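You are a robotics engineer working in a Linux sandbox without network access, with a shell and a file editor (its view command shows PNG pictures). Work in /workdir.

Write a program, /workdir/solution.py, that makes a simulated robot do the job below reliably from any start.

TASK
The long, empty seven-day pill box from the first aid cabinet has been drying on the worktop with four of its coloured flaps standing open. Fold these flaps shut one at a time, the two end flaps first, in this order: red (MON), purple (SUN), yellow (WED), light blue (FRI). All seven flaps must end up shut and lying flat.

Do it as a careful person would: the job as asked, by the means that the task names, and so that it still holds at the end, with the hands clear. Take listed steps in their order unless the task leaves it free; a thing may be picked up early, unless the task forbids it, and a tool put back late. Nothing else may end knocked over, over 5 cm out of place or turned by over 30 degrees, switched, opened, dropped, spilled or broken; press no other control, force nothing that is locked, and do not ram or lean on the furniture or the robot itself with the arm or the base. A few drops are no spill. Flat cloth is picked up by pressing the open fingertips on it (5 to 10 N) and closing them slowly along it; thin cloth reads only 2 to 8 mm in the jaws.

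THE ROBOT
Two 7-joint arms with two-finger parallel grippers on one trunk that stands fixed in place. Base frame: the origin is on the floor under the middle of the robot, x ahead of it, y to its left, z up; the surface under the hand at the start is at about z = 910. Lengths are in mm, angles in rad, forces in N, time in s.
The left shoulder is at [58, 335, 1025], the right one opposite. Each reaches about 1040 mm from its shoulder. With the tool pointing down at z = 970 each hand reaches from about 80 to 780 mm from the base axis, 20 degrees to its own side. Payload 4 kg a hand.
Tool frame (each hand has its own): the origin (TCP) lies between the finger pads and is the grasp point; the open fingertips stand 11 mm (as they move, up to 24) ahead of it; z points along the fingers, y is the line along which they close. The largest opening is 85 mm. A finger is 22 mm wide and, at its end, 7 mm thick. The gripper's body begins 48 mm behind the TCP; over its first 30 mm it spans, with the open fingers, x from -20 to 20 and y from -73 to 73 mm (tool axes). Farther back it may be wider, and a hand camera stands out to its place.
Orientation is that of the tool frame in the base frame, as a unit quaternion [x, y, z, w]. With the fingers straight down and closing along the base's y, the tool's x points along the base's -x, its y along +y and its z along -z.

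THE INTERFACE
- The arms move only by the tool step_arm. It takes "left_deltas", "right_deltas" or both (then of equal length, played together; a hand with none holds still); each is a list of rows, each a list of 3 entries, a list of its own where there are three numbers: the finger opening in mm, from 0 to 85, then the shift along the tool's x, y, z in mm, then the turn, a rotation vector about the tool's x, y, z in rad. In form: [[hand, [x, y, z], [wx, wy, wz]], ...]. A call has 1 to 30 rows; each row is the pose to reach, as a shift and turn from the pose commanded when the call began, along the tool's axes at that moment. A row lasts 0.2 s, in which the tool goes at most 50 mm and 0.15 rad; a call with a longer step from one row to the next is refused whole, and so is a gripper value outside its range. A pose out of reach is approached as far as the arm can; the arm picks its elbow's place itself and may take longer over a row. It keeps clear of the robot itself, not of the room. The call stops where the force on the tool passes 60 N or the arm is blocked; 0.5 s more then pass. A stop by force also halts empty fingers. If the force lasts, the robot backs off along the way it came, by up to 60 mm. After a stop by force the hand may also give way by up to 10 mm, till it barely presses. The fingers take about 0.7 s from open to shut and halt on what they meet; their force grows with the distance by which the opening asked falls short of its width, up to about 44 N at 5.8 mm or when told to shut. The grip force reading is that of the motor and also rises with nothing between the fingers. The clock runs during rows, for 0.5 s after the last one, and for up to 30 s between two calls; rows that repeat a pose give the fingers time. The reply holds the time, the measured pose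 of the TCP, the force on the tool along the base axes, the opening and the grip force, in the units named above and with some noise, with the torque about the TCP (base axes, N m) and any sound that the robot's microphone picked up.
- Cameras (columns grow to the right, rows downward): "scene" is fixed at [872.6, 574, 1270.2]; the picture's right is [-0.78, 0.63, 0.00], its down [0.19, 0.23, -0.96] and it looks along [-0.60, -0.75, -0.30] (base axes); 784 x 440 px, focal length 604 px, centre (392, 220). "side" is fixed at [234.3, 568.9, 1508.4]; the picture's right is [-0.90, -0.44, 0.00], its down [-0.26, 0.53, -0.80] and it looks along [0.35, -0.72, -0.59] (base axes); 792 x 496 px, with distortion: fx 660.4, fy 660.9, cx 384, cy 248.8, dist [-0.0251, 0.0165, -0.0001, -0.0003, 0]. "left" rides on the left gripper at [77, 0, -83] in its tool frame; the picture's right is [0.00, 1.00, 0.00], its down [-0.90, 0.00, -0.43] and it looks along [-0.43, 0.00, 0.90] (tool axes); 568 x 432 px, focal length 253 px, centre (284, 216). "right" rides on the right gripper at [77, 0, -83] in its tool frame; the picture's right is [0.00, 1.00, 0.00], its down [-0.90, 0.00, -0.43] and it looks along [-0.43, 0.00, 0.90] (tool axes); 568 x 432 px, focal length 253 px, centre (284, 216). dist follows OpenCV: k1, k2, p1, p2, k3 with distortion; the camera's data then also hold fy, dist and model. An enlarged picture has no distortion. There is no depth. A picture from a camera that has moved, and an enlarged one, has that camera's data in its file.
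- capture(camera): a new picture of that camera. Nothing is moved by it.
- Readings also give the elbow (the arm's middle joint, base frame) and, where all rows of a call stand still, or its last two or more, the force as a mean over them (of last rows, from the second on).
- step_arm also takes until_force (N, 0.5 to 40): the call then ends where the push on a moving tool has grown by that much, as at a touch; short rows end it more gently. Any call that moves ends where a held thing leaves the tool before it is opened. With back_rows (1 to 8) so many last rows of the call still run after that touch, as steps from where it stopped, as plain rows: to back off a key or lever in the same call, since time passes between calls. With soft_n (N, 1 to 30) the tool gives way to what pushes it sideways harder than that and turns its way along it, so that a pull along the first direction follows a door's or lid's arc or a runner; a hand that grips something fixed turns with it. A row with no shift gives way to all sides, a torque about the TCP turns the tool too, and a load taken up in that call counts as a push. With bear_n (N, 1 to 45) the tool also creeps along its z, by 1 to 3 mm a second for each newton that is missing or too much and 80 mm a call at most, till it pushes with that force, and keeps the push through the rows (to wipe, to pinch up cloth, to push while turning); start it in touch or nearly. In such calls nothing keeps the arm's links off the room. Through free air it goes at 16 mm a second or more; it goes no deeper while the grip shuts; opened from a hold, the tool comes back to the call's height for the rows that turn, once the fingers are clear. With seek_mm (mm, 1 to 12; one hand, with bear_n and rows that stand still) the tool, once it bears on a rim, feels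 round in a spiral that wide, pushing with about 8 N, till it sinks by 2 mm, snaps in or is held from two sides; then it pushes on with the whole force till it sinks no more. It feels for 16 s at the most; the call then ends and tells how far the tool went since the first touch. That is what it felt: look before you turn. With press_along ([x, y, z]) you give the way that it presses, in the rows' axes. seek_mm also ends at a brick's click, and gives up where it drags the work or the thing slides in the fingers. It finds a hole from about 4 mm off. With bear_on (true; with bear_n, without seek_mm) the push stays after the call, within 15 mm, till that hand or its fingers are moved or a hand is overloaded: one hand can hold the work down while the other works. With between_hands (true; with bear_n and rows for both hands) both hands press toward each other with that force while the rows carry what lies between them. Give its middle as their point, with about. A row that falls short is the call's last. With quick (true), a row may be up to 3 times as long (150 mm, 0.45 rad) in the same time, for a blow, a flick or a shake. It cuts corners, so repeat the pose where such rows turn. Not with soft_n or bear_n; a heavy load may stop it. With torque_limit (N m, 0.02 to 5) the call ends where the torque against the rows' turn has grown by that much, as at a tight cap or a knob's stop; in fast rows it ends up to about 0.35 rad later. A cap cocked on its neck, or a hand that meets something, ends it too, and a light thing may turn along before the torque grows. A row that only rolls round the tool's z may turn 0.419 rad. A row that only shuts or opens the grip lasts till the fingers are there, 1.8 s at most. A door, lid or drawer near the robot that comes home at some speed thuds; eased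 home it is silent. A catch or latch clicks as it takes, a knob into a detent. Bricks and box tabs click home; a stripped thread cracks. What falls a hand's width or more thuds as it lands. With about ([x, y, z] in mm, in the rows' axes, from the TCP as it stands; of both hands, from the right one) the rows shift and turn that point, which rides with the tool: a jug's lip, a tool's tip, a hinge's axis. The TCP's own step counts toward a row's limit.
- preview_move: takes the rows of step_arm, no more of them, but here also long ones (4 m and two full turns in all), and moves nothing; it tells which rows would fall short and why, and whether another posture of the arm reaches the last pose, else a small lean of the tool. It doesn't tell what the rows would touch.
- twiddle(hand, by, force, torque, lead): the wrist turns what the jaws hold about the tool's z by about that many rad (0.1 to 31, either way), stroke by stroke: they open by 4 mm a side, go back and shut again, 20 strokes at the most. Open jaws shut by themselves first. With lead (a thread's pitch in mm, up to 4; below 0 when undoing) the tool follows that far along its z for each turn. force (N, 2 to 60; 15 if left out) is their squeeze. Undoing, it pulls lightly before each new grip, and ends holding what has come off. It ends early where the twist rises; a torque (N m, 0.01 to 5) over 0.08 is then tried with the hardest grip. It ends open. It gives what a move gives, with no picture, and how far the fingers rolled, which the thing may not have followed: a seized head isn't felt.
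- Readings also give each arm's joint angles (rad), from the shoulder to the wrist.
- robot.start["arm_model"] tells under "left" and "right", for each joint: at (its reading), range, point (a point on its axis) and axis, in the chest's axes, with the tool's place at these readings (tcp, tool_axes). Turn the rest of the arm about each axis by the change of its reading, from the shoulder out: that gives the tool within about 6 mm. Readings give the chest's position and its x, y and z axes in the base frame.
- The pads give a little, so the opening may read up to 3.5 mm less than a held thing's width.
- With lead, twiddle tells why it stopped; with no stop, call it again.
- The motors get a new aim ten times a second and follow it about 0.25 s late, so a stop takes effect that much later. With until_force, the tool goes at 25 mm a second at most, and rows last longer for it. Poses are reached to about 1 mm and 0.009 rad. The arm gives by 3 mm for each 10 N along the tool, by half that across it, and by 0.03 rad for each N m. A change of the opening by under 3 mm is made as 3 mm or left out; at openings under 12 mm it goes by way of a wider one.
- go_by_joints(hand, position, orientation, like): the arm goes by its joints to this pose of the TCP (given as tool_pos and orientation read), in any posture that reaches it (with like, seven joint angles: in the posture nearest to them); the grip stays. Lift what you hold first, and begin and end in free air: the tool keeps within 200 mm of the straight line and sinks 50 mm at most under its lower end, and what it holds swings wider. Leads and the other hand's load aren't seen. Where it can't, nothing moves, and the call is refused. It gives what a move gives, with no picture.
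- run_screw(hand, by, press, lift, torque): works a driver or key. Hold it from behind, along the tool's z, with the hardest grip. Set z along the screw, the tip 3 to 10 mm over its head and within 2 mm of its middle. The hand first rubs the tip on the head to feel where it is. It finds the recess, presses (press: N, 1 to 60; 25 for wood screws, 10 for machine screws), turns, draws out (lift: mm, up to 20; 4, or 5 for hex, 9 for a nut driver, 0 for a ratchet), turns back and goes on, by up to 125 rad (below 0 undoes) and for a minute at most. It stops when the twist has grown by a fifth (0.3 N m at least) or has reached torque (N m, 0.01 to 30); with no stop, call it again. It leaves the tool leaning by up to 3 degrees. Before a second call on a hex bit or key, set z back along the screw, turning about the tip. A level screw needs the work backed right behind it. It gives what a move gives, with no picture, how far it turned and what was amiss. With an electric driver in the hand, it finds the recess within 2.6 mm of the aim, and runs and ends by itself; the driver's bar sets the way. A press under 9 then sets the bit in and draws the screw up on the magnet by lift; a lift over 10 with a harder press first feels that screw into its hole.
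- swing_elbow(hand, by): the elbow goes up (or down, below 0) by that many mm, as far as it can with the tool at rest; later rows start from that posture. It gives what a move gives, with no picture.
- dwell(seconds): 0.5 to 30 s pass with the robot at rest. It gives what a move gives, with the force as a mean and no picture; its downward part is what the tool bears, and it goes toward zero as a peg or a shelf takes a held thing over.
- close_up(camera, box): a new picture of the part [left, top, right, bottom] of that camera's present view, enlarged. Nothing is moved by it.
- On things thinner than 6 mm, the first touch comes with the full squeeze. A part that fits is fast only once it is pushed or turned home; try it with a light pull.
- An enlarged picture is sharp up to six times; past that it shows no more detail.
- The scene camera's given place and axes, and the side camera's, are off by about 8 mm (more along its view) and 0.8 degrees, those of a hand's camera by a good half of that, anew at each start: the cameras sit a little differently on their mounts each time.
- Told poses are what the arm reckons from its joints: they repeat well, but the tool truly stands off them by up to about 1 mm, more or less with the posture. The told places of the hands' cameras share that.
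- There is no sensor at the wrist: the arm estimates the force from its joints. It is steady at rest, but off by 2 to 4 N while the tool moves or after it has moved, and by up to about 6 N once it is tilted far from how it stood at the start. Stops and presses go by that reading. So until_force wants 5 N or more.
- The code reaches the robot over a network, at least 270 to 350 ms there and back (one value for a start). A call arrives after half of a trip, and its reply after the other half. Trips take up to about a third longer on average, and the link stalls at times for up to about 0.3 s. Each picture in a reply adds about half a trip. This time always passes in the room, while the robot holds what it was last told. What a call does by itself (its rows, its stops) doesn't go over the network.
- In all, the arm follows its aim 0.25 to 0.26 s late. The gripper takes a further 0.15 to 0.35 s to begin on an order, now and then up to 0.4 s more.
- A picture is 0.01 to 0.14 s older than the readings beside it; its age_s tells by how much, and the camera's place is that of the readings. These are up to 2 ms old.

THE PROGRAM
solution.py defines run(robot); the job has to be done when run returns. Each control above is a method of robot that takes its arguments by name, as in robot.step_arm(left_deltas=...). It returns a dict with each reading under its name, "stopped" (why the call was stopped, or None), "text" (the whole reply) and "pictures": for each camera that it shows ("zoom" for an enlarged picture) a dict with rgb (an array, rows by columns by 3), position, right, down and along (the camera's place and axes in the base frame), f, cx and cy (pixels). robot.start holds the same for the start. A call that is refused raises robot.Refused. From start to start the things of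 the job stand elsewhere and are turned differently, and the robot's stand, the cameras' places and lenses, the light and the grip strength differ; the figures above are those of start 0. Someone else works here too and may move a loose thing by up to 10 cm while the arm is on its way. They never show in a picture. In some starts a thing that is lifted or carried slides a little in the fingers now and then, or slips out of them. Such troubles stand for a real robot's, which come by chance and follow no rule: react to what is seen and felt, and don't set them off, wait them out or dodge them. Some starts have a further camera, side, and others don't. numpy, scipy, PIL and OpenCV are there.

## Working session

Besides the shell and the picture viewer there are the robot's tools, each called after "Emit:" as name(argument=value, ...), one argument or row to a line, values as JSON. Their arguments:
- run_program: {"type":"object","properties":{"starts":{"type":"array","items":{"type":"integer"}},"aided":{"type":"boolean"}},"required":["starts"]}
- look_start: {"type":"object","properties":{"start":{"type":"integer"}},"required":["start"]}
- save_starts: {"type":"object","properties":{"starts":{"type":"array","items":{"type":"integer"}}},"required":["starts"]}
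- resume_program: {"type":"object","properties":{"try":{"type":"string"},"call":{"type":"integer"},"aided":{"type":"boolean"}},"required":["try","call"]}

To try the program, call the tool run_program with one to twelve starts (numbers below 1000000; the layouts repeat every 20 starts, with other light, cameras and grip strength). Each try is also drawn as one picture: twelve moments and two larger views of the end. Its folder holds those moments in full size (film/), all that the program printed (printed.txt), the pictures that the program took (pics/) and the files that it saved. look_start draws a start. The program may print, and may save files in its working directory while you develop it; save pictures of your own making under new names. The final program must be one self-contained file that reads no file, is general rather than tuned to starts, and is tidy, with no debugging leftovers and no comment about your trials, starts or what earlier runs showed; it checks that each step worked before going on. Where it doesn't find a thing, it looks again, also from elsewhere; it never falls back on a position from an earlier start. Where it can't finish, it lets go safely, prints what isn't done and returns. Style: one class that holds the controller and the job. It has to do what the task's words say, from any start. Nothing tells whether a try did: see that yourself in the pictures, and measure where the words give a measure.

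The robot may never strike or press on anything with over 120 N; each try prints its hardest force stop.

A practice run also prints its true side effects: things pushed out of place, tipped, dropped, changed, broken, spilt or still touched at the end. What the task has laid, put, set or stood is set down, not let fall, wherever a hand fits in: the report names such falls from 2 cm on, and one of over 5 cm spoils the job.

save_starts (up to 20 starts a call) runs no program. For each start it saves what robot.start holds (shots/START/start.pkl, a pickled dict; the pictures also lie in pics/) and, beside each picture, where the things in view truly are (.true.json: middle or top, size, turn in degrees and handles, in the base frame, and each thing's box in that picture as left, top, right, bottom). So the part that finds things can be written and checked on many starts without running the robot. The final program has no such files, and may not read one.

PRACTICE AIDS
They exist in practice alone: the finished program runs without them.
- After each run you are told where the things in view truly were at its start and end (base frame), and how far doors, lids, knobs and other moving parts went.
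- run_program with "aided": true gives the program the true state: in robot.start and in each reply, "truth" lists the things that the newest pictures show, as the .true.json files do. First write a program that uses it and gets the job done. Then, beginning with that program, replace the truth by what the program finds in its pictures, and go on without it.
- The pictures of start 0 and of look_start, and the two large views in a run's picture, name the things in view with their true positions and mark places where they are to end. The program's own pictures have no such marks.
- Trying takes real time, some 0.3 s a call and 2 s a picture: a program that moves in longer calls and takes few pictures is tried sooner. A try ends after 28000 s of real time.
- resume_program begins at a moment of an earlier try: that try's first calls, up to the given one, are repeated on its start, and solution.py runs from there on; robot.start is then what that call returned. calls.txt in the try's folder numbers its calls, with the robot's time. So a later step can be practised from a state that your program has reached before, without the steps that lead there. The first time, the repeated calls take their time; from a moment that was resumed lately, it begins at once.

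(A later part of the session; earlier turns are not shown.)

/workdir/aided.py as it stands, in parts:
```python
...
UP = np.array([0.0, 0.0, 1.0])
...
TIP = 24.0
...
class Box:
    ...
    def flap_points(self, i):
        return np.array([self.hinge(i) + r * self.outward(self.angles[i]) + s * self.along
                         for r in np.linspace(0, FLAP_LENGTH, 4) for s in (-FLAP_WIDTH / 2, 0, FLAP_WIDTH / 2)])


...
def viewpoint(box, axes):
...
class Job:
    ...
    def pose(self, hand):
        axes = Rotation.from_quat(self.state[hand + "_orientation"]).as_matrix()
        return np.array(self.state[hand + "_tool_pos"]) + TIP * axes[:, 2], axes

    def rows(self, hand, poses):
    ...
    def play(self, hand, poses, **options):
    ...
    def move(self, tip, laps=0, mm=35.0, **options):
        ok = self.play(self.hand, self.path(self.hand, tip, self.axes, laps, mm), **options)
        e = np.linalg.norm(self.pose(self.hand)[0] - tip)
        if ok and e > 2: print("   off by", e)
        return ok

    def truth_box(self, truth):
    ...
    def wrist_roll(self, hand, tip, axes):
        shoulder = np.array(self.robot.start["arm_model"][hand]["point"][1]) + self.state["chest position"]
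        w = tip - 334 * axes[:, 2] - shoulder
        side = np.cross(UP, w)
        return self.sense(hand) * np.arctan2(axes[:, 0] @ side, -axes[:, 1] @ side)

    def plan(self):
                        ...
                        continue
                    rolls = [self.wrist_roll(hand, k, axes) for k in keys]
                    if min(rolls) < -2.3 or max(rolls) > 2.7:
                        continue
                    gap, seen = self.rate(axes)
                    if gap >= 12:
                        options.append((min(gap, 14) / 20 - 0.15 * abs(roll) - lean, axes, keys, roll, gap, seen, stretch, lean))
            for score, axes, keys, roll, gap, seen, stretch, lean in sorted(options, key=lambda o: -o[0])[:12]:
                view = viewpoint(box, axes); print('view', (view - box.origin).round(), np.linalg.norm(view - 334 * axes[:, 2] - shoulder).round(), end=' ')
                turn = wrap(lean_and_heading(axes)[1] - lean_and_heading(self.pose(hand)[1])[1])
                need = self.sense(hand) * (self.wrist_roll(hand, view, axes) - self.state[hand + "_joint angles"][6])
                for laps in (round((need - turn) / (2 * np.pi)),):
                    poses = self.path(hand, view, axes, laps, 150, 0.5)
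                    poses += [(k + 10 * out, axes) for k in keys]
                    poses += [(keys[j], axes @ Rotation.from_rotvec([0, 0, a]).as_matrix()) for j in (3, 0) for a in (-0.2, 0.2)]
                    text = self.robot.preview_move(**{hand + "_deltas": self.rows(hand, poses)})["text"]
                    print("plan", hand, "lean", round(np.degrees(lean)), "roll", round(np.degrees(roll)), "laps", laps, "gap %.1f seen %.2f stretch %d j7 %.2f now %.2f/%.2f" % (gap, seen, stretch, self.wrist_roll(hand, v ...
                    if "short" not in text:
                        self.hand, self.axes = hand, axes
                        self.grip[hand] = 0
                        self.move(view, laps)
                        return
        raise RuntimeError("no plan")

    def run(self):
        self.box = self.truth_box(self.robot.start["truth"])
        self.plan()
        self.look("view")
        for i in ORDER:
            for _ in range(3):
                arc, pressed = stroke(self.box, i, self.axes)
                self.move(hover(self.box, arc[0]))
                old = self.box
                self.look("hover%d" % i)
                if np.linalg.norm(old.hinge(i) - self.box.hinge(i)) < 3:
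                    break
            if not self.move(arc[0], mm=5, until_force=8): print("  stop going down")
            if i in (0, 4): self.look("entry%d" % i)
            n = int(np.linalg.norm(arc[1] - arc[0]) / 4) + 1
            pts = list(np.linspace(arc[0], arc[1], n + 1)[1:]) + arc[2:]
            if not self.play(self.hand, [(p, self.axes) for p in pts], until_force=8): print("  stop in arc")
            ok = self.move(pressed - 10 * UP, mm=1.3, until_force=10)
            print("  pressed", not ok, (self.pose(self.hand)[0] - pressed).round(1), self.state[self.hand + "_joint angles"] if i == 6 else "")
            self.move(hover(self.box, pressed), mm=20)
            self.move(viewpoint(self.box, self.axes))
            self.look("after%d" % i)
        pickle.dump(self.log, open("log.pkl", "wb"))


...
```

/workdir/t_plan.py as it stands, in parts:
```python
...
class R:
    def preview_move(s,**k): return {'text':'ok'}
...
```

```bash
cd /workdir; python3 - <<'E'
import pickle
for s in range(20):
    st=pickle.load(open(f'shots/{s}/start.pkl','rb'))
    print(s,st['left_joint angles'],st['right_joint angles'],[round(x) for x in st['right_elbow']])
E
```

```text
0 [-0.37, 0.162, -0.801, 1.431, 0.117, 1.595, 2.723] [0.693, 0.209, 0.003, 1.316, -0.002, 1.614, 2.452] [131, -278, 1436]
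1 [-0.309, 0.209, -0.827, 1.311, 0.155, 1.686, 2.651] [0.084, 0.325, -0.555, 1.386, 0.169, 1.482, 2.51] [191, -325, 1425]
2 [0.506, 0.401, -0.136, 1.222, 0.054, 1.522, 2.51] [2.098, -0.442, 1.309, 1.532, 0.429, 1.717, 2.391] [157, -476, 1408]
3 [0.559, 0.058, 0.009, 1.34, 0.0, 1.745, 2.59] [-0.454, 0.239, -0.998, 1.466, 0.201, 1.546, 2.606] [141, -379, 1435]
4 [0.094, 0.316, -0.548, 1.318, 0.162, 1.552, 2.52] [-0.56, 0.398, -1.339, 1.454, 0.387, 1.59, 2.386] [188, -422, 1415]
5 [0.031, 0.309, -0.59, 1.41, 0.171, 1.473, 2.525] [0.539, 0.035, 0.007, 1.375, 0.0, 1.731, 2.606] [75, -327, 1445]
6 [0.087, 0.298, -0.538, 1.237, 0.152, 1.646, 2.548] [-0.38, 0.239, -0.953, 1.314, 0.195, 1.686, 2.606] [145, -373, 1435]
7 [2.194, -0.653, 1.094, 1.56, 0.6, 1.861, 2.135] [-0.119, 0.431, 0.675, 1.248, -0.265, 1.552, -2.388] [237, -358, 1405]
8 [0.347, 0.176, -0.37, 1.229, 0.065, 1.747, 2.44] [0.585, 0.105, -0.016, 1.374, 0.002, 1.663, 2.541] [99, -310, 1443]
9 [0.129, 0.307, -0.49, 1.304, 0.143, 1.566, 2.541] [0.527, 0.038, -0.012, 1.365, 0.0, 1.738, 2.602] [77, -326, 1445]
10 [0.403, 0.417, -0.319, 1.129, 0.127, 1.613, 2.45] [2.039, -0.579, 1.077, 1.553, 0.525, 1.848, 2.26] [169, -527, 1380]
11 [0.393, 0.611, -0.258, 0.778, 0.15, 1.765, 2.566] [-2.108, -0.269, -1.405, 1.429, -0.269, 1.751, -2.48] [111, -223, 1429]
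12 [-0.084, 0.182, -0.539, 1.29, 0.094, 1.693, 2.704] [0.625, 0.164, -0.023, 1.22, 0.003, 1.756, 2.496] [119, -294, 1440]
13 [0.414, 0.401, -0.281, 1.119, 0.11, 1.634, 2.477] [1.794, -0.237, 1.297, 1.367, 0.239, 1.834, 2.702] [90, -418, 1435]
14 [-0.897, 0.6, -1.927, 1.508, 0.579, 1.822, 2.204] [0.679, 0.229, -0.028, 1.178, 0.007, 1.735, 2.438] [138, -274, 1435]
15 [0.113, 0.298, -0.501, 1.258, 0.141, 1.621, 2.55] [-0.637, 0.356, -1.351, 1.454, 0.346, 1.606, 2.452] [167, -422, 1421]
16 [0.143, -0.021, 0.0, 1.494, 0.0, 1.667, 2.997] [0.168, 0.339, -0.485, 1.353, 0.155, 1.487, 2.501] [196, -313, 1423]
17 [0.565, 0.079, -0.007, 1.332, 0.0, 1.731, 2.569] [0.003, 0.26, -0.569, 1.325, 0.14, 1.595, 2.588] [165, -336, 1432]
18 [0.454, 0.653, -0.22, 0.813, 0.134, 1.688, 2.527] [1.695, -0.314, 1.15, 1.497, 0.29, 1.772, 2.635] [84, -452, 1427]
19 [0.262, 0.328, -0.367, 1.227, 0.117, 1.606, 2.534] [1.99, -0.553, 1.087, 1.571, 0.499, 1.815, 2.302] [156, -524, 1386]
```

```bash
cd /workdir; python3 - <<'E'
s=open('aided.py').read()
a=s.index("                view = viewpoint(box, axes); print"); b=s.index("        raise RuntimeError")
s=s[:a]+'''                view = viewpoint(box, axes)
                staging = view - 80 * out
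                staging[2] = max(view[2], box.origin[2] + 150)
                inward = -side * -1 * np.arctan2(out[1], out[0])
                like = [inward - 0.3, 0.5, -0.4, 1.3, 0.2, 1.4 - lean, self.wrist_roll(hand, staging, axes)]
                self.grip[hand] = 0
                self.play(hand, [self.pose(hand)] * 3)
                j0 = self.state[hand + "_joint angles"]
                try:
                    self.state = self.robot.go_by_joints(hand=hand, position=(staging - TIP * axes[:, 2]).tolist(), orientation=Rotation.from_matrix(axes).as_quat().tolist(), like=[float(v) for v in like])
                except self.robot.Refused as e:
                    print("refused", e)
                    continue
                print("JOINTS", hand, j0, self.state[hand + "_joint angles"], np.round(like, 2).tolist(), self.state["stopped"], (self.pose(hand)[0] - staging).round(1))
                poses = [(view, axes)] + [(k + 10 * out, axes) for k in keys]
                text = self.robot.preview_move(**{hand + "_deltas": self.rows(hand, poses)})["text"]
                print("plan", hand, "lean", round(np.degrees(lean)), "roll", round(np.degrees(roll)), "gap %.1f stretch %d" % (gap, stretch), text[:200])
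                if "short" not in text:
                    self.hand, self.axes = hand, axes
                    self.move(view)
                    return
'''+s[b:]
s=s.replace("inward = -side * -1 * np.arctan2(out[1], out[0])","inward = side * np.arctan2(out[1], out[0])")
s=s.replace("ok = self.move(pressed - 10 * UP, mm=1.3, until_force=10)","ok = self.move(pressed - 14 * UP, mm=1.6, until_force=9)")
s=s.replace("if i == 6 else \"\")","if i == 6 else \"\", self.state[self.hand + '_force'])")
open('aided.py','w').write(s)
E
cp aided.py solution.py
```

```text
(no output)
```

Emit:
run_program(
  starts=[13,2,11,7,38,17],
  aided=true,
)

```text
start 13: the program ran to its end; ended at 109 s after 44 calls; force stops 0; side effects: none; picture: runs/006_start13/film.png
truly, at the start (base frame, mm): flip middle [752.0, -74.0, 955.0], turned to 100.0 degrees (shut 0.0, open 125.0); flip middle [833.0, -208.0, 955.0], turned to 100.0 degrees (shut 0.0, open 125.0); flip middle [779.0, -119.0, 955.0], turned to 100.0 degrees (shut 0.0, open 125.0); flip middle [806.0, -163.0, 955.0], turned to 100.0 degrees (shut 0.0, open 125.0); sponge middle [764.0, 156.0, 926.0]; flip middle [743.0, -110.0, 934.0], turned to -0.0 degrees (shut 0.0, open 125.0); top drawer middle [661.0, 6.0, 787.0], slid to 0.0 (shut 0.0, open 475.0); flip middle [770.0, -155.0, 934.0], turned to -0.0 degrees (shut 0.0, open 125.0); pill box middle [771.0, -154.0, 921.0], turned -59.0 degrees
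truly, at the end (base frame, mm): flip middle [731.0, -89.0, 934.0], turned to -0.0 degrees (shut 0.0, open 125.0); flip middle [810.0, -223.0, 934.0], turned to -0.0 degrees (shut 0.0, open 125.0); flip middle [757.0, -134.0, 934.0], turned to -0.0 degrees (shut 0.0, open 125.0); flip middle [784.0, -179.0, 934.0], turned to -0.0 degrees (shut 0.0, open 125.0); flip middle [770.0, -156.0, 934.0], turned to -0.0 degrees (shut 0.0, open 125.0); flip middle [744.0, -111.0, 934.0], turned to -0.0 degrees (shut 0.0, open 125.0); pill box middle [771.0, -156.0, 921.0], turned -59.0 degrees; flip middle [797.0, -201.0, 934.0], turned to -0.0 degrees (shut 0.0, open 125.0); top drawer middle [661.0, 6.0, 787.0], slid to 0.0 (shut 0.0, open 475.0); sponge middle [764.0, 156.0, 926.0]
truly, parts that move: flip turns from 0 (shut) to 125 (open) degrees: 100 at the start, 33.8 to 100 on the way, 33.8 at the end; flip turns from 0 (shut) to 125 (open) degrees: 100 at the start, 100 to 100 on the way, 100 at the end; flip turns from 0 (shut) to 125 (open) degrees: 100 at the start, 100 to 100 on the way, 100 at the end; flip turns from 0 (shut) to 125 (open) degrees: 100 at the start, 100 to 100 on the way, 100 at the end; flip turns from 0 (shut) to 125 (open) degrees: -0 at the start, -0 to -0 on the way, -0 at the end; top drawer slides from 0 (shut) to 475 (open) mm: 0 at the start, 0 to 0 on the way, 0 at the end; flip turns from 0 (shut) to 125 (open) degrees: -0 at the start, -0 to -0 on the way, -0 at the end; flip turns from 0 (shut) to 125 (open) degrees: -0 at the start, -0 to -0 on the way, -0 at the end
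JOINTS right [1.794, -0.237, 1.297, 1.367, 0.239, 1.834, 2.702] [0.052, 0.185, -0.305, 1.688, 0.18, 0.634, -2.257] [-0.05, 0.5, -0.4, 1.3, 0.2, 0.75, -2.11] None [-0.2 -0.2 -0.2]
plan right lean 38 roll 45 gap 13.4 stretch 687 every row is in reach
view t 24.3 box [ 789.8 -142.6  933. ] -58.8 [100.  -0. 100.  -0. 100.  -0. 100.]
  pressed True [ 0.7 -0.2 -1.9]  [-1.0, 1.4, 1.9]
  pressed True [ 0.3  0.3 -2.3] [-0.045, 0.752, -0.302, 1.278, 0.25, 0.49, -2.1] [-1.1, 1.3, 2.6]
  pressed True [-0.1  0.6 -1.9]  [-1.4, -0.3, 1.7]
   off by 2.0178983831141015
  pressed True [-0.   0.3 -2. ]  [-2.5, 0.6, 2.9]
after4 t 108.1 box [ 789.9 -144.8  933. ] -59.3 [-0. -0. -0. -0. -0. -0. -0.]

start 2: the program ran to its end; ended at 85 s after 40 calls; force stops 0; side effects: none; picture: runs/006_start2/film.png
truly, at the start (base frame, mm): flip middle [404.0, -141.0, 955.0], turned to 100.0 degrees (shut 0.0, open 125.0); flip middle [288.0, -37.0, 955.0], turned to 100.0 degrees (shut 0.0, open 125.0); flip middle [365.0, -106.0, 955.0], turned to 100.0 degrees (shut 0.0, open 125.0); flip middle [326.0, -72.0, 955.0], turned to 100.0 degrees (shut 0.0, open 125.0); flip middle [363.0, -69.0, 934.0], turned to -0.0 degrees (shut 0.0, open 125.0); flip middle [325.0, -35.0, 934.0], turned to -0.0 degrees (shut 0.0, open 125.0); flip middle [402.0, -104.0, 934.0], turned to -0.0 degrees (shut 0.0, open 125.0); pill box middle [363.0, -70.0, 921.0], turned 138.0 degrees; sponge middle [728.0, 120.0, 926.0]; top drawer middle [626.0, -30.0, 787.0], slid to 0.0 (shut 0.0, open 475.0)
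truly, at the end (base frame, mm): flip middle [422.0, -121.0, 934.0], turned to -0.0 degrees (shut 0.0, open 125.0); flip middle [306.0, -17.0, 934.0], turned to -0.0 degrees (shut 0.0, open 125.0); flip middle [383.0, -86.0, 934.0], turned to -0.0 degrees (shut 0.0, open 125.0); flip middle [344.0, -51.0, 934.0], turned to -0.0 degrees (shut 0.0, open 125.0); flip middle [364.0, -69.0, 934.0], turned to -0.0 degrees (shut 0.0, open 125.0); flip middle [403.0, -103.0, 934.0], turned to -0.0 degrees (shut 0.0, open 125.0); flip middle [325.0, -34.0, 934.0], turned to -0.0 degrees (shut 0.0, open 125.0); pill box middle [363.0, -69.0, 921.0], turned 138.0 degrees; top drawer middle [626.0, -30.0, 787.0], slid to 0.0 (shut 0.0, open 475.0)
truly, parts that move: flip turns from 0 (shut) to 125 (open) degrees: 100 at the start, 100 to 100 on the way, 100 at the end; flip turns from 0 (shut) to 125 (open) degrees: 100 at the start, 100 to 100 on the way, 100 at the end; flip turns from 0 (shut) to 125 (open) degrees: 100 at the start, 100 to 100 on the way, 100 at the end; flip turns from 0 (shut) to 125 (open) degrees: 100 at the start, 100 to 100 on the way, 100 at the end; flip turns from 0 (shut) to 125 (open) degrees: -0 at the start, -0 to -0 on the way, -0 at the end; flip turns from 0 (shut) to 125 (open) degrees: -0 at the start, -0 to -0 on the way, -0 at the end; flip turns from 0 (shut) to 125 (open) degrees: -0 at the start, -0 to -0 on the way, -0 at the end; top drawer slides from 0 (shut) to 475 (open) mm: 0 at the start, 0 to 0 on the way, 0 at the end
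JOINTS right [2.098, -0.442, 1.309, 1.532, 0.429, 1.717, 2.391] [0.602, -0.112, -0.072, 1.766, -0.003, 1.487, 0.173] [0.4, 0.5, -0.4, 1.3, 0.2, 1.4, 0.15] None [ 0.   0.3 -0.5]
plan right lean 0 roll 0 gap 14.2 stretch 518 every row is in reach
view t 16.7 box [348.3 -86.4 933. ] 138.2 [100.  -0. 100.  -0. 100.  -0. 100.]
  pressed True [ 0.  -0.2  0.4]  [0.9, 0.7, 1.0]
  pressed True [ 0.2 -0.5  0.2] [0.721, 0.318, -0.237, 1.784, 0.087, 1.047, -0.145] [2.0, 0.1, 1.8]
  pressed True [-0.5  0.1  0.3]  [0.9, -1.0, 1.7]
  pressed True [ 0.3 -0.2  0.5]  [1.4, 0.1, 2.0]
after4 t 84.2 box [348.3 -85.4 933. ] 138.2 [-0. -0. -0. -0. -0. -0. -0.]

start 11: the program ran to its end; ended at 87 s after 40 calls; force stops 0; side effects: none; picture: runs/006_start11/film.png
truly, at the start (base frame, mm): flip middle [439.0, -94.0, 955.0], turned to 100.0 degrees (shut 0.0, open 125.0); flip middle [530.0, -221.0, 955.0], turned to 100.0 degrees (shut 0.0, open 125.0); flip middle [470.0, -137.0, 955.0], turned to 100.0 degrees (shut 0.0, open 125.0); flip middle [500.0, -179.0, 955.0], turned to 100.0 degrees (shut 0.0, open 125.0); flip middle [433.0, -131.0, 934.0], turned to -0.0 degrees (shut 0.0, open 125.0); sponge middle [764.0, 85.0, 926.0]; flip middle [463.0, -173.0, 934.0], turned to -0.0 degrees (shut 0.0, open 125.0); pill box middle [464.0, -173.0, 921.0], turned -55.0 degrees; flip middle [493.0, -216.0, 934.0], turned to -0.0 degrees (shut 0.0, open 125.0)
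truly, at the end (base frame, mm): flip middle [418.0, -110.0, 934.0], turned to -0.0 degrees (shut 0.0, open 125.0); flip middle [508.0, -237.0, 934.0], turned to -0.0 degrees (shut 0.0, open 125.0); flip middle [448.0, -152.0, 934.0], turned to -0.0 degrees (shut 0.0, open 125.0); flip middle [478.0, -195.0, 934.0], turned to -0.0 degrees (shut 0.0, open 125.0); flip middle [463.0, -174.0, 934.0], turned to -0.0 degrees (shut 0.0, open 125.0); flip middle [433.0, -131.0, 934.0], turned to -0.0 degrees (shut 0.0, open 125.0); flip middle [493.0, -216.0, 934.0], turned to -0.0 degrees (shut 0.0, open 125.0); pill box middle [463.0, -173.0, 921.0], turned -55.0 degrees; sponge middle [764.0, 85.0, 926.0]
truly, parts that move: flip turns from 0 (shut) to 125 (open) degrees: 100 at the start, -0 to 100 on the way, -0 at the end; flip turns from 0 (shut) to 125 (open) degrees: 100 at the start, 100 to 100 on the way, 100 at the end; flip turns from 0 (shut) to 125 (open) degrees: 100 at the start, 100 to 100 on the way, 100 at the end; flip turns from 0 (shut) to 125 (open) degrees: 100 at the start, -0 to 100 on the way, -0 at the end; flip turns from 0 (shut) to 125 (open) degrees: -0 at the start, -0 to -0 on the way, -0 at the end; flip turns from 0 (shut) to 125 (open) degrees: -0 at the start, -0 to -0 on the way, -0 at the end; flip turns from 0 (shut) to 125 (open) degrees: -0 at the start, -0 to -0 on the way, -0 at the end; flip turns from 0 (shut) to 125 (open) degrees: 31.6 at the start, -0 to 31.6 on the way, -0 at the end
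JOINTS right [-2.108, -0.269, -1.405, 1.429, -0.269, 1.751, -2.48] [0.07, 0.201, -0.501, 1.463, 0.098, 1.499, -2.309] [0.07, 0.5, -0.4, 1.3, 0.2, 1.4, -2.2] None [0.4 0.2 0.2]
plan right lean 0 roll 45 gap 14.8 stretch 605 every row is in reach
view t 16.6 box [ 482.  -160.3  933. ] -54.7 [100.  -0. 100.  -0. 100.  -0. 100.]
  pressed True [ 0.1 -0.1  0.7]  [-0.9, -0.2, 1.5]
  pressed True [-0.6  0.5  0.8] [-0.077, 0.466, -0.41, 1.587, 0.195, 1.134, -2.124] [0.0, -0.2, 1.6]
  pressed True [0.  0.1 0.9]  [-0.4, -0.9, 2.6]
  pressed True [-0.2 -0.1  0.7]  [-0.1, 0.3, 1.3]
after4 t 86.0 box [ 481.  -160.3  933. ] -54.7 [-0. -0. -0. -0. -0. -0. -0.]

start 7: the program ran to its end; ended at 86 s after 39 calls; force stops 0; side effects: none; picture: runs/006_start7/film.png
truly, at the start (base frame, mm): flip middle [511.0, 40.0, 955.0], turned to 100.0 degrees (shut 0.0, open 125.0); flip middle [477.0, 192.0, 955.0], turned to 100.0 degrees (shut 0.0, open 125.0); flip middle [500.0, 91.0, 955.0], turned to 100.0 degrees (shut 0.0, open 125.0); flip middle [488.0, 141.0, 955.0], turned to 100.0 degrees (shut 0.0, open 125.0); flip middle [509.0, 172.0, 934.0], turned to -0.0 degrees (shut 0.0, open 125.0); flip middle [520.0, 122.0, 934.0], turned to -0.0 degrees (shut 0.0, open 125.0); pill box middle [519.0, 122.0, 921.0], turned 103.0 degrees; flip middle [531.0, 71.0, 934.0], turned to -0.0 degrees (shut 0.0, open 125.0); sponge middle [728.0, 120.0, 926.0]
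truly, at the end (base frame, mm): flip middle [538.0, 46.0, 934.0], turned to -0.0 degrees (shut 0.0, open 125.0); flip middle [504.0, 198.0, 934.0], turned to -0.0 degrees (shut 0.0, open 125.0); flip middle [526.0, 96.0, 934.0], turned to -0.0 degrees (shut 0.0, open 125.0); flip middle [515.0, 147.0, 934.0], turned to -0.0 degrees (shut 0.0, open 125.0); flip middle [521.0, 122.0, 934.0], turned to -0.0 degrees (shut 0.0, open 125.0); flip middle [510.0, 173.0, 934.0], turned to -0.0 degrees (shut 0.0, open 125.0); flip middle [532.0, 71.0, 934.0], turned to -0.0 degrees (shut 0.0, open 125.0); pill box middle [520.0, 122.0, 921.0], turned 102.0 degrees; sponge middle [728.0, 120.0, 926.0]; top drawer middle [626.0, -30.0, 787.0], slid to 0.0 (shut 0.0, open 475.0); second drawer middle [626.0, -30.0, 641.0], slid to 0.0 (shut 0.0, open 475.0)
truly, parts that move: flip turns from 0 (shut) to 125 (open) degrees: 100 at the start, -0 to 100 on the way, -0 at the end; flip turns from 0 (shut) to 125 (open) degrees: 100 at the start, -0 to 100 on the way, -0 at the end; flip turns from 0 (shut) to 125 (open) degrees: 100 at the start, 100 to 100 on the way, 100 at the end; flip turns from 0 (shut) to 125 (open) degrees: 100 at the start, 100 to 100 on the way, 100 at the end; flip turns from 0 (shut) to 125 (open) degrees: -0 at the start, -0 to -0 on the way, -0 at the end; flip turns from 0 (shut) to 125 (open) degrees: -0 at the start, -0 to -0 on the way, -0 at the end; flip turns from 0 (shut) to 125 (open) degrees: -0 at the start, -0 to -0 on the way, -0 at the end; top drawer slides from 0 (shut) to 475 (open) mm: 0 at the start, 0 to 0 on the way, 0 at the end
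JOINTS left [2.194, -0.653, 1.094, 1.56, 0.6, 1.861, 2.135] [-0.019, 0.216, -0.67, 1.466, 0.138, 1.504, -0.869] [0.15, 0.5, -0.4, 1.3, 0.2, 1.4, -0.73] None [-0.3  0.3  0.3]
plan left lean 0 roll 0 gap 14.2 stretch 633 every row is in reach
view t 15.8 box [497.5 117.2 933. ] 102.7 [100.  -0. 100.  -0. 100.  -0. 100.]
  pressed True [ 0.2 -0.   0.1]  [-1.5, 0.1, 1.2]
  pressed True [-0.6  0.1  0.1] [-0.063, 0.501, -0.532, 1.567, 0.271, 1.147, -0.749] [-0.1, 0.2, 1.8]
  pressed True [0.4 0.4 0. ]  [0.1, -0.6, 2.2]
  pressed True [ 0.4 -0.3  0. ]  [0.1, -0.5, 1.0]
after4 t 85.4 box [498.5 117.2 933. ] 102.7 [-0. -0. -0. -0. -0. -0. -0.]

start 38: the program ran to its end; ended at 85 s after 40 calls; force stops 0; side effects: none; picture: runs/006_start38/film.png
truly, at the start (base frame, mm): flip middle [801.0, -245.0, 955.0], turned to 100.0 degrees (shut 0.0, open 125.0); flip middle [656.0, -188.0, 955.0], turned to 100.0 degrees (shut 0.0, open 125.0); flip middle [752.0, -226.0, 955.0], turned to 100.0 degrees (shut 0.0, open 125.0); flip middle [704.0, -207.0, 955.0], turned to 100.0 degrees (shut 0.0, open 125.0); flip middle [689.0, -173.0, 934.0], turned to -0.0 degrees (shut 0.0, open 125.0); flip middle [738.0, -192.0, 934.0], turned to -0.0 degrees (shut 0.0, open 125.0); pill box middle [738.0, -193.0, 921.0], turned 159.0 degrees
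truly, at the end (base frame, mm): flip middle [811.0, -219.0, 934.0], turned to -0.0 degrees (shut 0.0, open 125.0); flip middle [666.0, -163.0, 934.0], turned to -0.0 degrees (shut 0.0, open 125.0); flip middle [763.0, -200.0, 934.0], turned to -0.0 degrees (shut 0.0, open 125.0); flip middle [714.0, -181.0, 934.0], turned to -0.0 degrees (shut 0.0, open 125.0); flip middle [690.0, -172.0, 934.0], turned to -0.0 degrees (shut 0.0, open 125.0); flip middle [738.0, -191.0, 934.0], turned to -0.0 degrees (shut 0.0, open 125.0); pill box middle [738.0, -192.0, 921.0], turned 159.0 degrees; flip middle [787.0, -210.0, 934.0], turned to -0.0 degrees (shut 0.0, open 125.0); top drawer middle [661.0, -65.0, 787.0], slid to 0.0 (shut 0.0, open 475.0); sponge middle [764.0, 85.0, 926.0]; second drawer middle [661.0, -65.0, 641.0], slid to 0.0 (shut 0.0, open 475.0)
truly, parts that move: flip turns from 0 (shut) to 125 (open) degrees: 100 at the start, 100 to 100 on the way, 100 at the end; flip turns from 0 (shut) to 125 (open) degrees: 100 at the start, 100 to 100 on the way, 100 at the end; flip turns from 0 (shut) to 125 (open) degrees: 100 at the start, 100 to 100 on the way, 100 at the end; flip turns from 0 (shut) to 125 (open) degrees: 100 at the start, 100 to 100 on the way, 100 at the end; flip turns from 0 (shut) to 125 (open) degrees: -0 at the start, -0 to -0 on the way, -0 at the end; flip turns from 0 (shut) to 125 (open) degrees: -0 at the start, -0 to -0 on the way, -0 at the end; flip turns from 0 (shut) to 125 (open) degrees: -0 at the start, -0 to -0 on the way, -0 at the end; top drawer slides from 0 (shut) to 475 (open) mm: 0 at the start, 0 to 0 on the way, 0 at the end
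JOINTS right [2.149, -0.443, 1.354, 1.541, 0.435, 1.689, 2.379] [-0.187, 0.33, -0.494, 1.386, 0.211, 1.075, 0.616] [-0.13, 0.5, -0.4, 1.3, 0.2, 1.01, 0.77] None [-0.2  0.7  0.1]
plan right lean 22 roll -15 gap 18.0 stretch 698 every row is in reach
view t 14.8 box [ 729.9 -213.4  933. ] 158.3 [100.  -0. 100.  -0. 100.  -0. 100.]
  pressed True [ 0.2 -0.4 -0.7]  [-1.1, -1.3, 1.9]
  pressed True [ 0.4 -0.4 -0.7] [0.101, 0.6, -0.33, 1.419, 0.358, 0.782, 0.386] [-0.7, -0.6, 1.8]
  pressed True [ 0.2  0.2 -0.7]  [-1.7, -2.3, 3.2]
  pressed True [-0.2 -0.5 -0.8]  [-2.1, -2.1, 2.3]
after4 t 84.1 box [ 730.1 -212.5  933. ] 158.8 [-0. -0. -0. -0. -0. -0. -0.]

start 17: the program ran to its end; ended at 77 s after 40 calls; force stops 0; side effects: none; picture: runs/006_start17/film.png
truly, at the start (base frame, mm): flip middle [628.0, 121.0, 955.0], turned to 100.0 degrees (shut 0.0, open 125.0); flip middle [605.0, -33.0, 955.0], turned to 100.0 degrees (shut 0.0, open 125.0); flip middle [620.0, 70.0, 955.0], turned to 100.0 degrees (shut 0.0, open 125.0); flip middle [613.0, 19.0, 955.0], turned to 100.0 degrees (shut 0.0, open 125.0); flip middle [583.0, -3.0, 934.0], turned to -0.0 degrees (shut 0.0, open 125.0); flip middle [590.0, 48.0, 934.0], turned to -0.0 degrees (shut 0.0, open 125.0); pill box middle [591.0, 48.0, 921.0], turned -98.0 degrees; flip middle [598.0, 100.0, 934.0], turned to -0.0 degrees (shut 0.0, open 125.0); top drawer middle [661.0, 5.0, 787.0], slid to 0.0 (shut 0.0, open 475.0)
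truly, at the end (base frame, mm): flip middle [602.0, 125.0, 934.0], turned to -0.0 degrees (shut 0.0, open 125.0); flip middle [579.0, -29.0, 934.0], turned to -0.0 degrees (shut 0.0, open 125.0); flip middle [594.0, 74.0, 934.0], turned to -0.0 degrees (shut 0.0, open 125.0); flip middle [587.0, 22.0, 934.0], turned to -0.0 degrees (shut 0.0, open 125.0); flip middle [591.0, 48.0, 934.0], turned to -0.0 degrees (shut 0.0, open 125.0); flip middle [598.0, 99.0, 934.0], turned to -0.0 degrees (shut 0.0, open 125.0); pill box middle [592.0, 48.0, 921.0], turned -98.0 degrees; flip middle [583.0, -4.0, 934.0], turned to -0.0 degrees (shut 0.0, open 125.0); sponge middle [764.0, 155.0, 926.0]; top drawer middle [661.0, 5.0, 787.0], slid to 0.0 (shut 0.0, open 475.0); second drawer middle [661.0, 5.0, 641.0], slid to 0.0 (shut 0.0, open 475.0)
truly, parts that move: flip turns from 0 (shut) to 125 (open) degrees: 100 at the start, -0 to 100 on the way, -0 at the end; flip turns from 0 (shut) to 125 (open) degrees: 100 at the start, 100 to 100 on the way, 100 at the end; flip turns from 0 (shut) to 125 (open) degrees: 100 at the start, -0 to 100 on the way, -0 at the end; flip turns from 0 (shut) to 125 (open) degrees: 100 at the start, 31.9 to 100 on the way, 31.9 at the end; flip turns from 0 (shut) to 125 (open) degrees: -0 at the start, -0 to -0 on the way, -0 at the end; flip turns from 0 (shut) to 125 (open) degrees: -0 at the start, -0 to -0 on the way, -0 at the end; flip turns from 0 (shut) to 125 (open) degrees: -0 at the start, -0 to -0 on the way, -0 at the end; top drawer slides from 0 (shut) to 475 (open) mm: 0 at the start, 0 to 0 on the way, 0 at the end
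JOINTS left [0.565, 0.079, -0.007, 1.332, 0.0, 1.731, 2.569] [0.178, 0.401, -0.4, 1.227, 0.173, 1.286, 2.473] [0.19, 0.5, -0.4, 1.3, 0.2, 1.14, 2.59] None [-0.  -0.3 -0.4]
plan left lean 15 roll 15 gap 22.3 stretch 673 every row is in reach
view t 11.4 box [612.8  44.7 933. ] -98.6 [100.  -0. 100.  -0. 100.  -0. 100.]
  pressed True [ 0.5 -0.4 -0.4]  [-0.8, -0.8, 0.3]
  pressed True [-0.  -0.2 -0.4] [0.419, 0.684, -0.379, 1.232, 0.339, 1.019, 2.199] [-0.6, -0.6, 0.0]
  pressed True [ 0.1  0.  -0.4]  [-0.2, -0.6, 0.9]
  pressed True [ 0.2 -0.8 -0.3]  [0.4, -0.7, 1.6]
after4 t 76.5 box [613.8  44.7 933. ] -98.6 [-0. -0. -0. -0. -0. -0. -0.]
```

```bash
cd /workdir; ls runs/006_start13; cat > mont2.py <<'E'
import pickle,cv2,numpy as np,sys
rows=[]
for d in sys.argv[1:]:
    L=pickle.load(open(f'runs/{d}/log.pkl','rb'))
    ims=[]
    for e in L:
        if e['tag'] in('view','hover6','entry4','after4'):
            im=e['pic']['rgb'][:,:,::-1].copy(); cv2.putText(im,d+e['tag'],(5,20),0,0.6,(0,0,255),1); ims.append(im[:340,40:528])
    rows.append(np.hstack(ims[:4]))
cv2.imwrite('v/a.jpg',np.vstack(rows),[1,92])
E
python3 mont2.py 006_start13 006_start2 006_start11 005_start8
```

```text
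calls.txt
film
film.png
log.pkl
pics
printed.txt
solution.py
```

View /workdir/v/a.jpg

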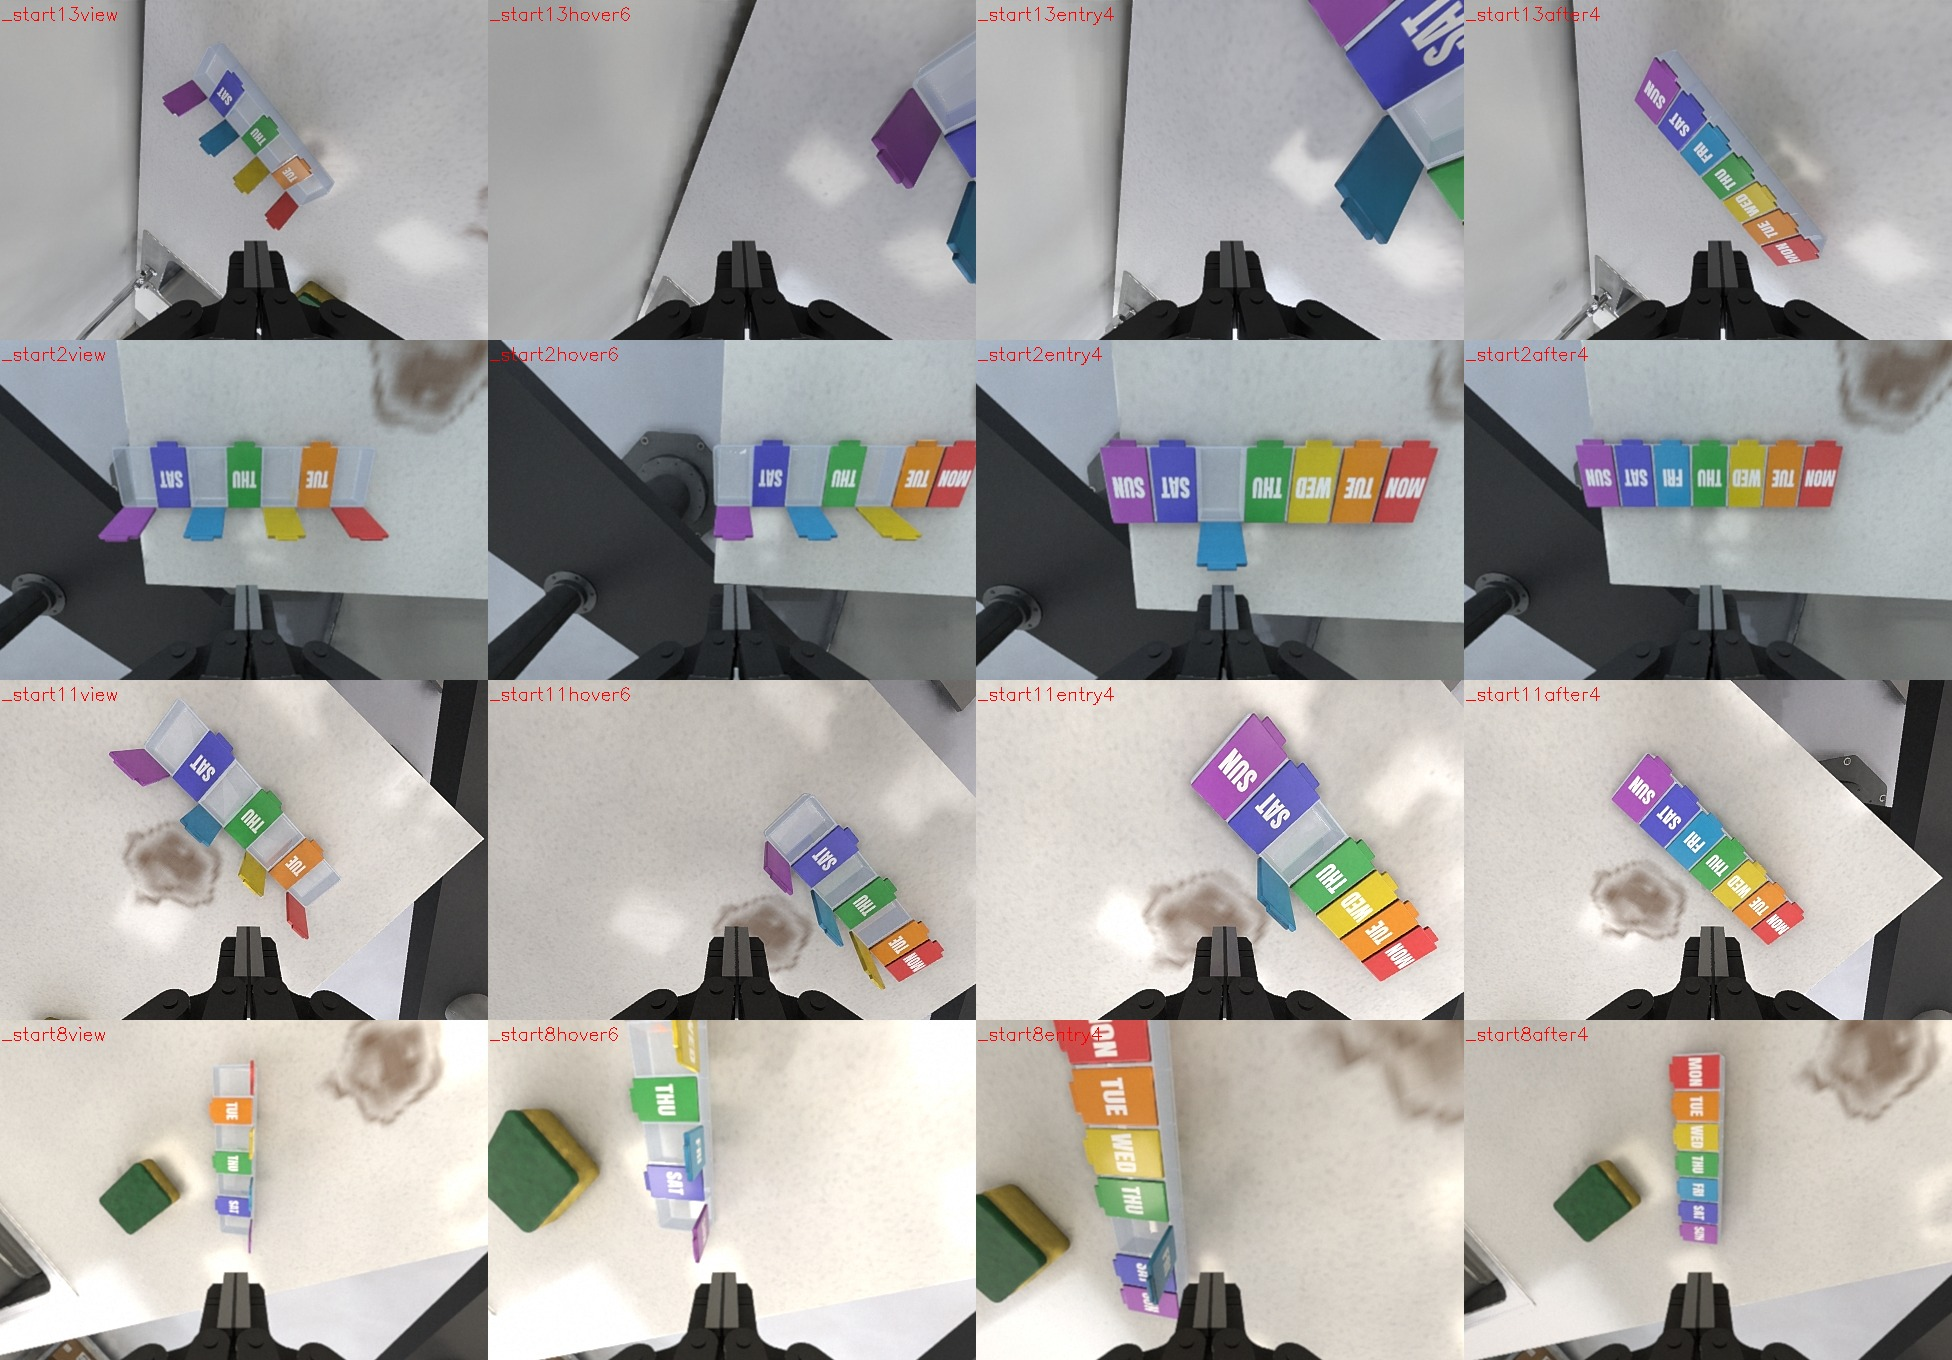

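```bash
cd /workdir; cat > data.py <<'E'
import pickle,json,glob,numpy as np
import aided
def tbox(tr):
    j=aided.Job.__new__(aided.Job); 
    tr=list({(t['name'],tuple(t['centre'])):t for t in tr}.values())
    b=j.truth_box(tr)
    fl=[t for t in tr if t['name']=='flip']
    if len(fl)==7:
        P=np.array([t['pivot'] for t in fl]); P=P[np.argsort(P@b.along)]
        d=(np.arange(7)-3)@P
        b=aided.Box(P.mean(0),np.arctan2(d[1],d[0]),b.angles)
    return b
def starts(ids=None):
    for s in ids or sorted(int(d.split('/')[1]) for d in glob.glob('shots/*')):
        st=pickle.load(open(f'shots/{s}/start.pkl','rb'))
        tr=sum([json.load(open(f))['things'] for f in glob.glob(f'shots/{s}/pics/*.true.json')],[])
        yield s,st,tbox(tr)
def logs(pat='runs/00[4-9]*'):
    for f in sorted(glob.glob(pat+'/log.pkl')):
        L=pickle.load(open(f,'rb')); ang=np.array([100.,0,100,0,100,0,100])
        for e in L:
            if e['tag'].startswith('after') and not(f.startswith('runs/005_start2/') and e['tag']=='after6'): ang[int(e['tag'][5])]=0
            b=tbox(e['truth']); 
            if f.startswith('runs/005_start2/'): pass
            else: b=aided.Box(b.origin,b.yaw,ang)
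            yield f.split('/')[1],e,b
E
cat > t_hue.py <<'E'
from data import *
import cv2
def hsv(rgb):
    im=rgb.astype(np.float32); px=im[::4,::4].reshape(-1,3); px=px[px.max(1)<250]
    l=px.sum(1); w=np.median(px[l>=np.median(l)],axis=0)
    return cv2.cvtColor(im/w,cv2.COLOR_RGB2HSV),w
def proj(p,P):
    d=P-np.array(p['position']); z=d@p['along']; return np.stack([p['cx']+p['f']*(d@p['right'])/z,p['cy']+p['f']*(d@p['down'])/z],-1)
H0=[0,25,50,125,198,243,290]
out=[[] for _ in range(7)]
items=[(f'{s}{c}',p,b) for s,st,b in starts() for c,p in st['pictures'].items()]+[(n+e['tag'],e['pic'],b) for n,e,b in logs() if e['tag'] in('view','after4')]
for n,p,b in items:
    h,w=hsv(p['rgb'])
    for i in range(7):
        q=proj(p,b.flap_points(i)); m=np.zeros(h.shape[:2],np.uint8); cv2.fillConvexPoly(m,cv2.convexHull(q.astype(np.int32)),1); m=cv2.dilate(m,np.ones((15,15)))
        d=(h[...,0]-H0[i]+180)%360-180
        k=(m>0)&(np.abs(d)<(14 if i<3 else 24))&(h[...,1]>0.28)&(h[...,2]>0.25)
        if k.sum()>150: out[i].append((np.median(d[k])+H0[i],np.median(h[...,1][k]),np.median(h[...,2][k])))
for i in range(7):
    o=np.array(out[i]); print(i,len(o),*[np.percentile(o[:,k],[0,5,50,95,100]).round(2) for k in range(3)])
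E
python3 t_hue.py
python3 - <<'E'
import pickle,cv2
L=pickle.load(open('/workdir/runs/006_start7/log.pkl','rb'))
e=[e for e in L if e['tag']=='entry4'][0]
cv2.imwrite('/workdir/v/a.png',cv2.resize(e['pic']['rgb'][70:270,140:440,::-1],None,fx=4,fy=4,interpolation=cv2.INTER_CUBIC))
E
```

```text
0 82 [-2.67 -0.96  1.01  3.74  4.61] [0.38 0.43 0.62 0.66 0.67] [0.62 0.7  0.9  1.07 1.09]
1 96 [26.36 27.33 28.95 30.79 31.6 ] [0.4  0.48 0.66 0.75 0.77] [0.76 0.9  0.99 1.1  1.15]
2 85 [47.75 48.55 51.25 52.58 53.77] [0.44 0.5  0.71 0.77 0.79] [0.66 0.7  0.9  1.01 1.05]
3 88 [118.42 121.77 127.38 130.63 138.32] [0.32 0.33 0.48 0.57 0.59] [0.66 0.68 0.76 0.86 0.88]
4 78 [197.67 200.54 201.87 203.8  205.43] [0.41 0.43 0.65 0.69 0.71] [0.59 0.63 0.85 0.98 1.01]
5 88 [237.48 238.82 239.89 241.17 242.55] [0.32 0.35 0.5  0.55 0.56] [0.76 0.8  0.9  1.   1.04]
6 77 [282.27 284.65 288.5  295.01 296.62] [0.34 0.36 0.48 0.52 0.54] [0.55 0.59 0.79 0.93 0.98]
```

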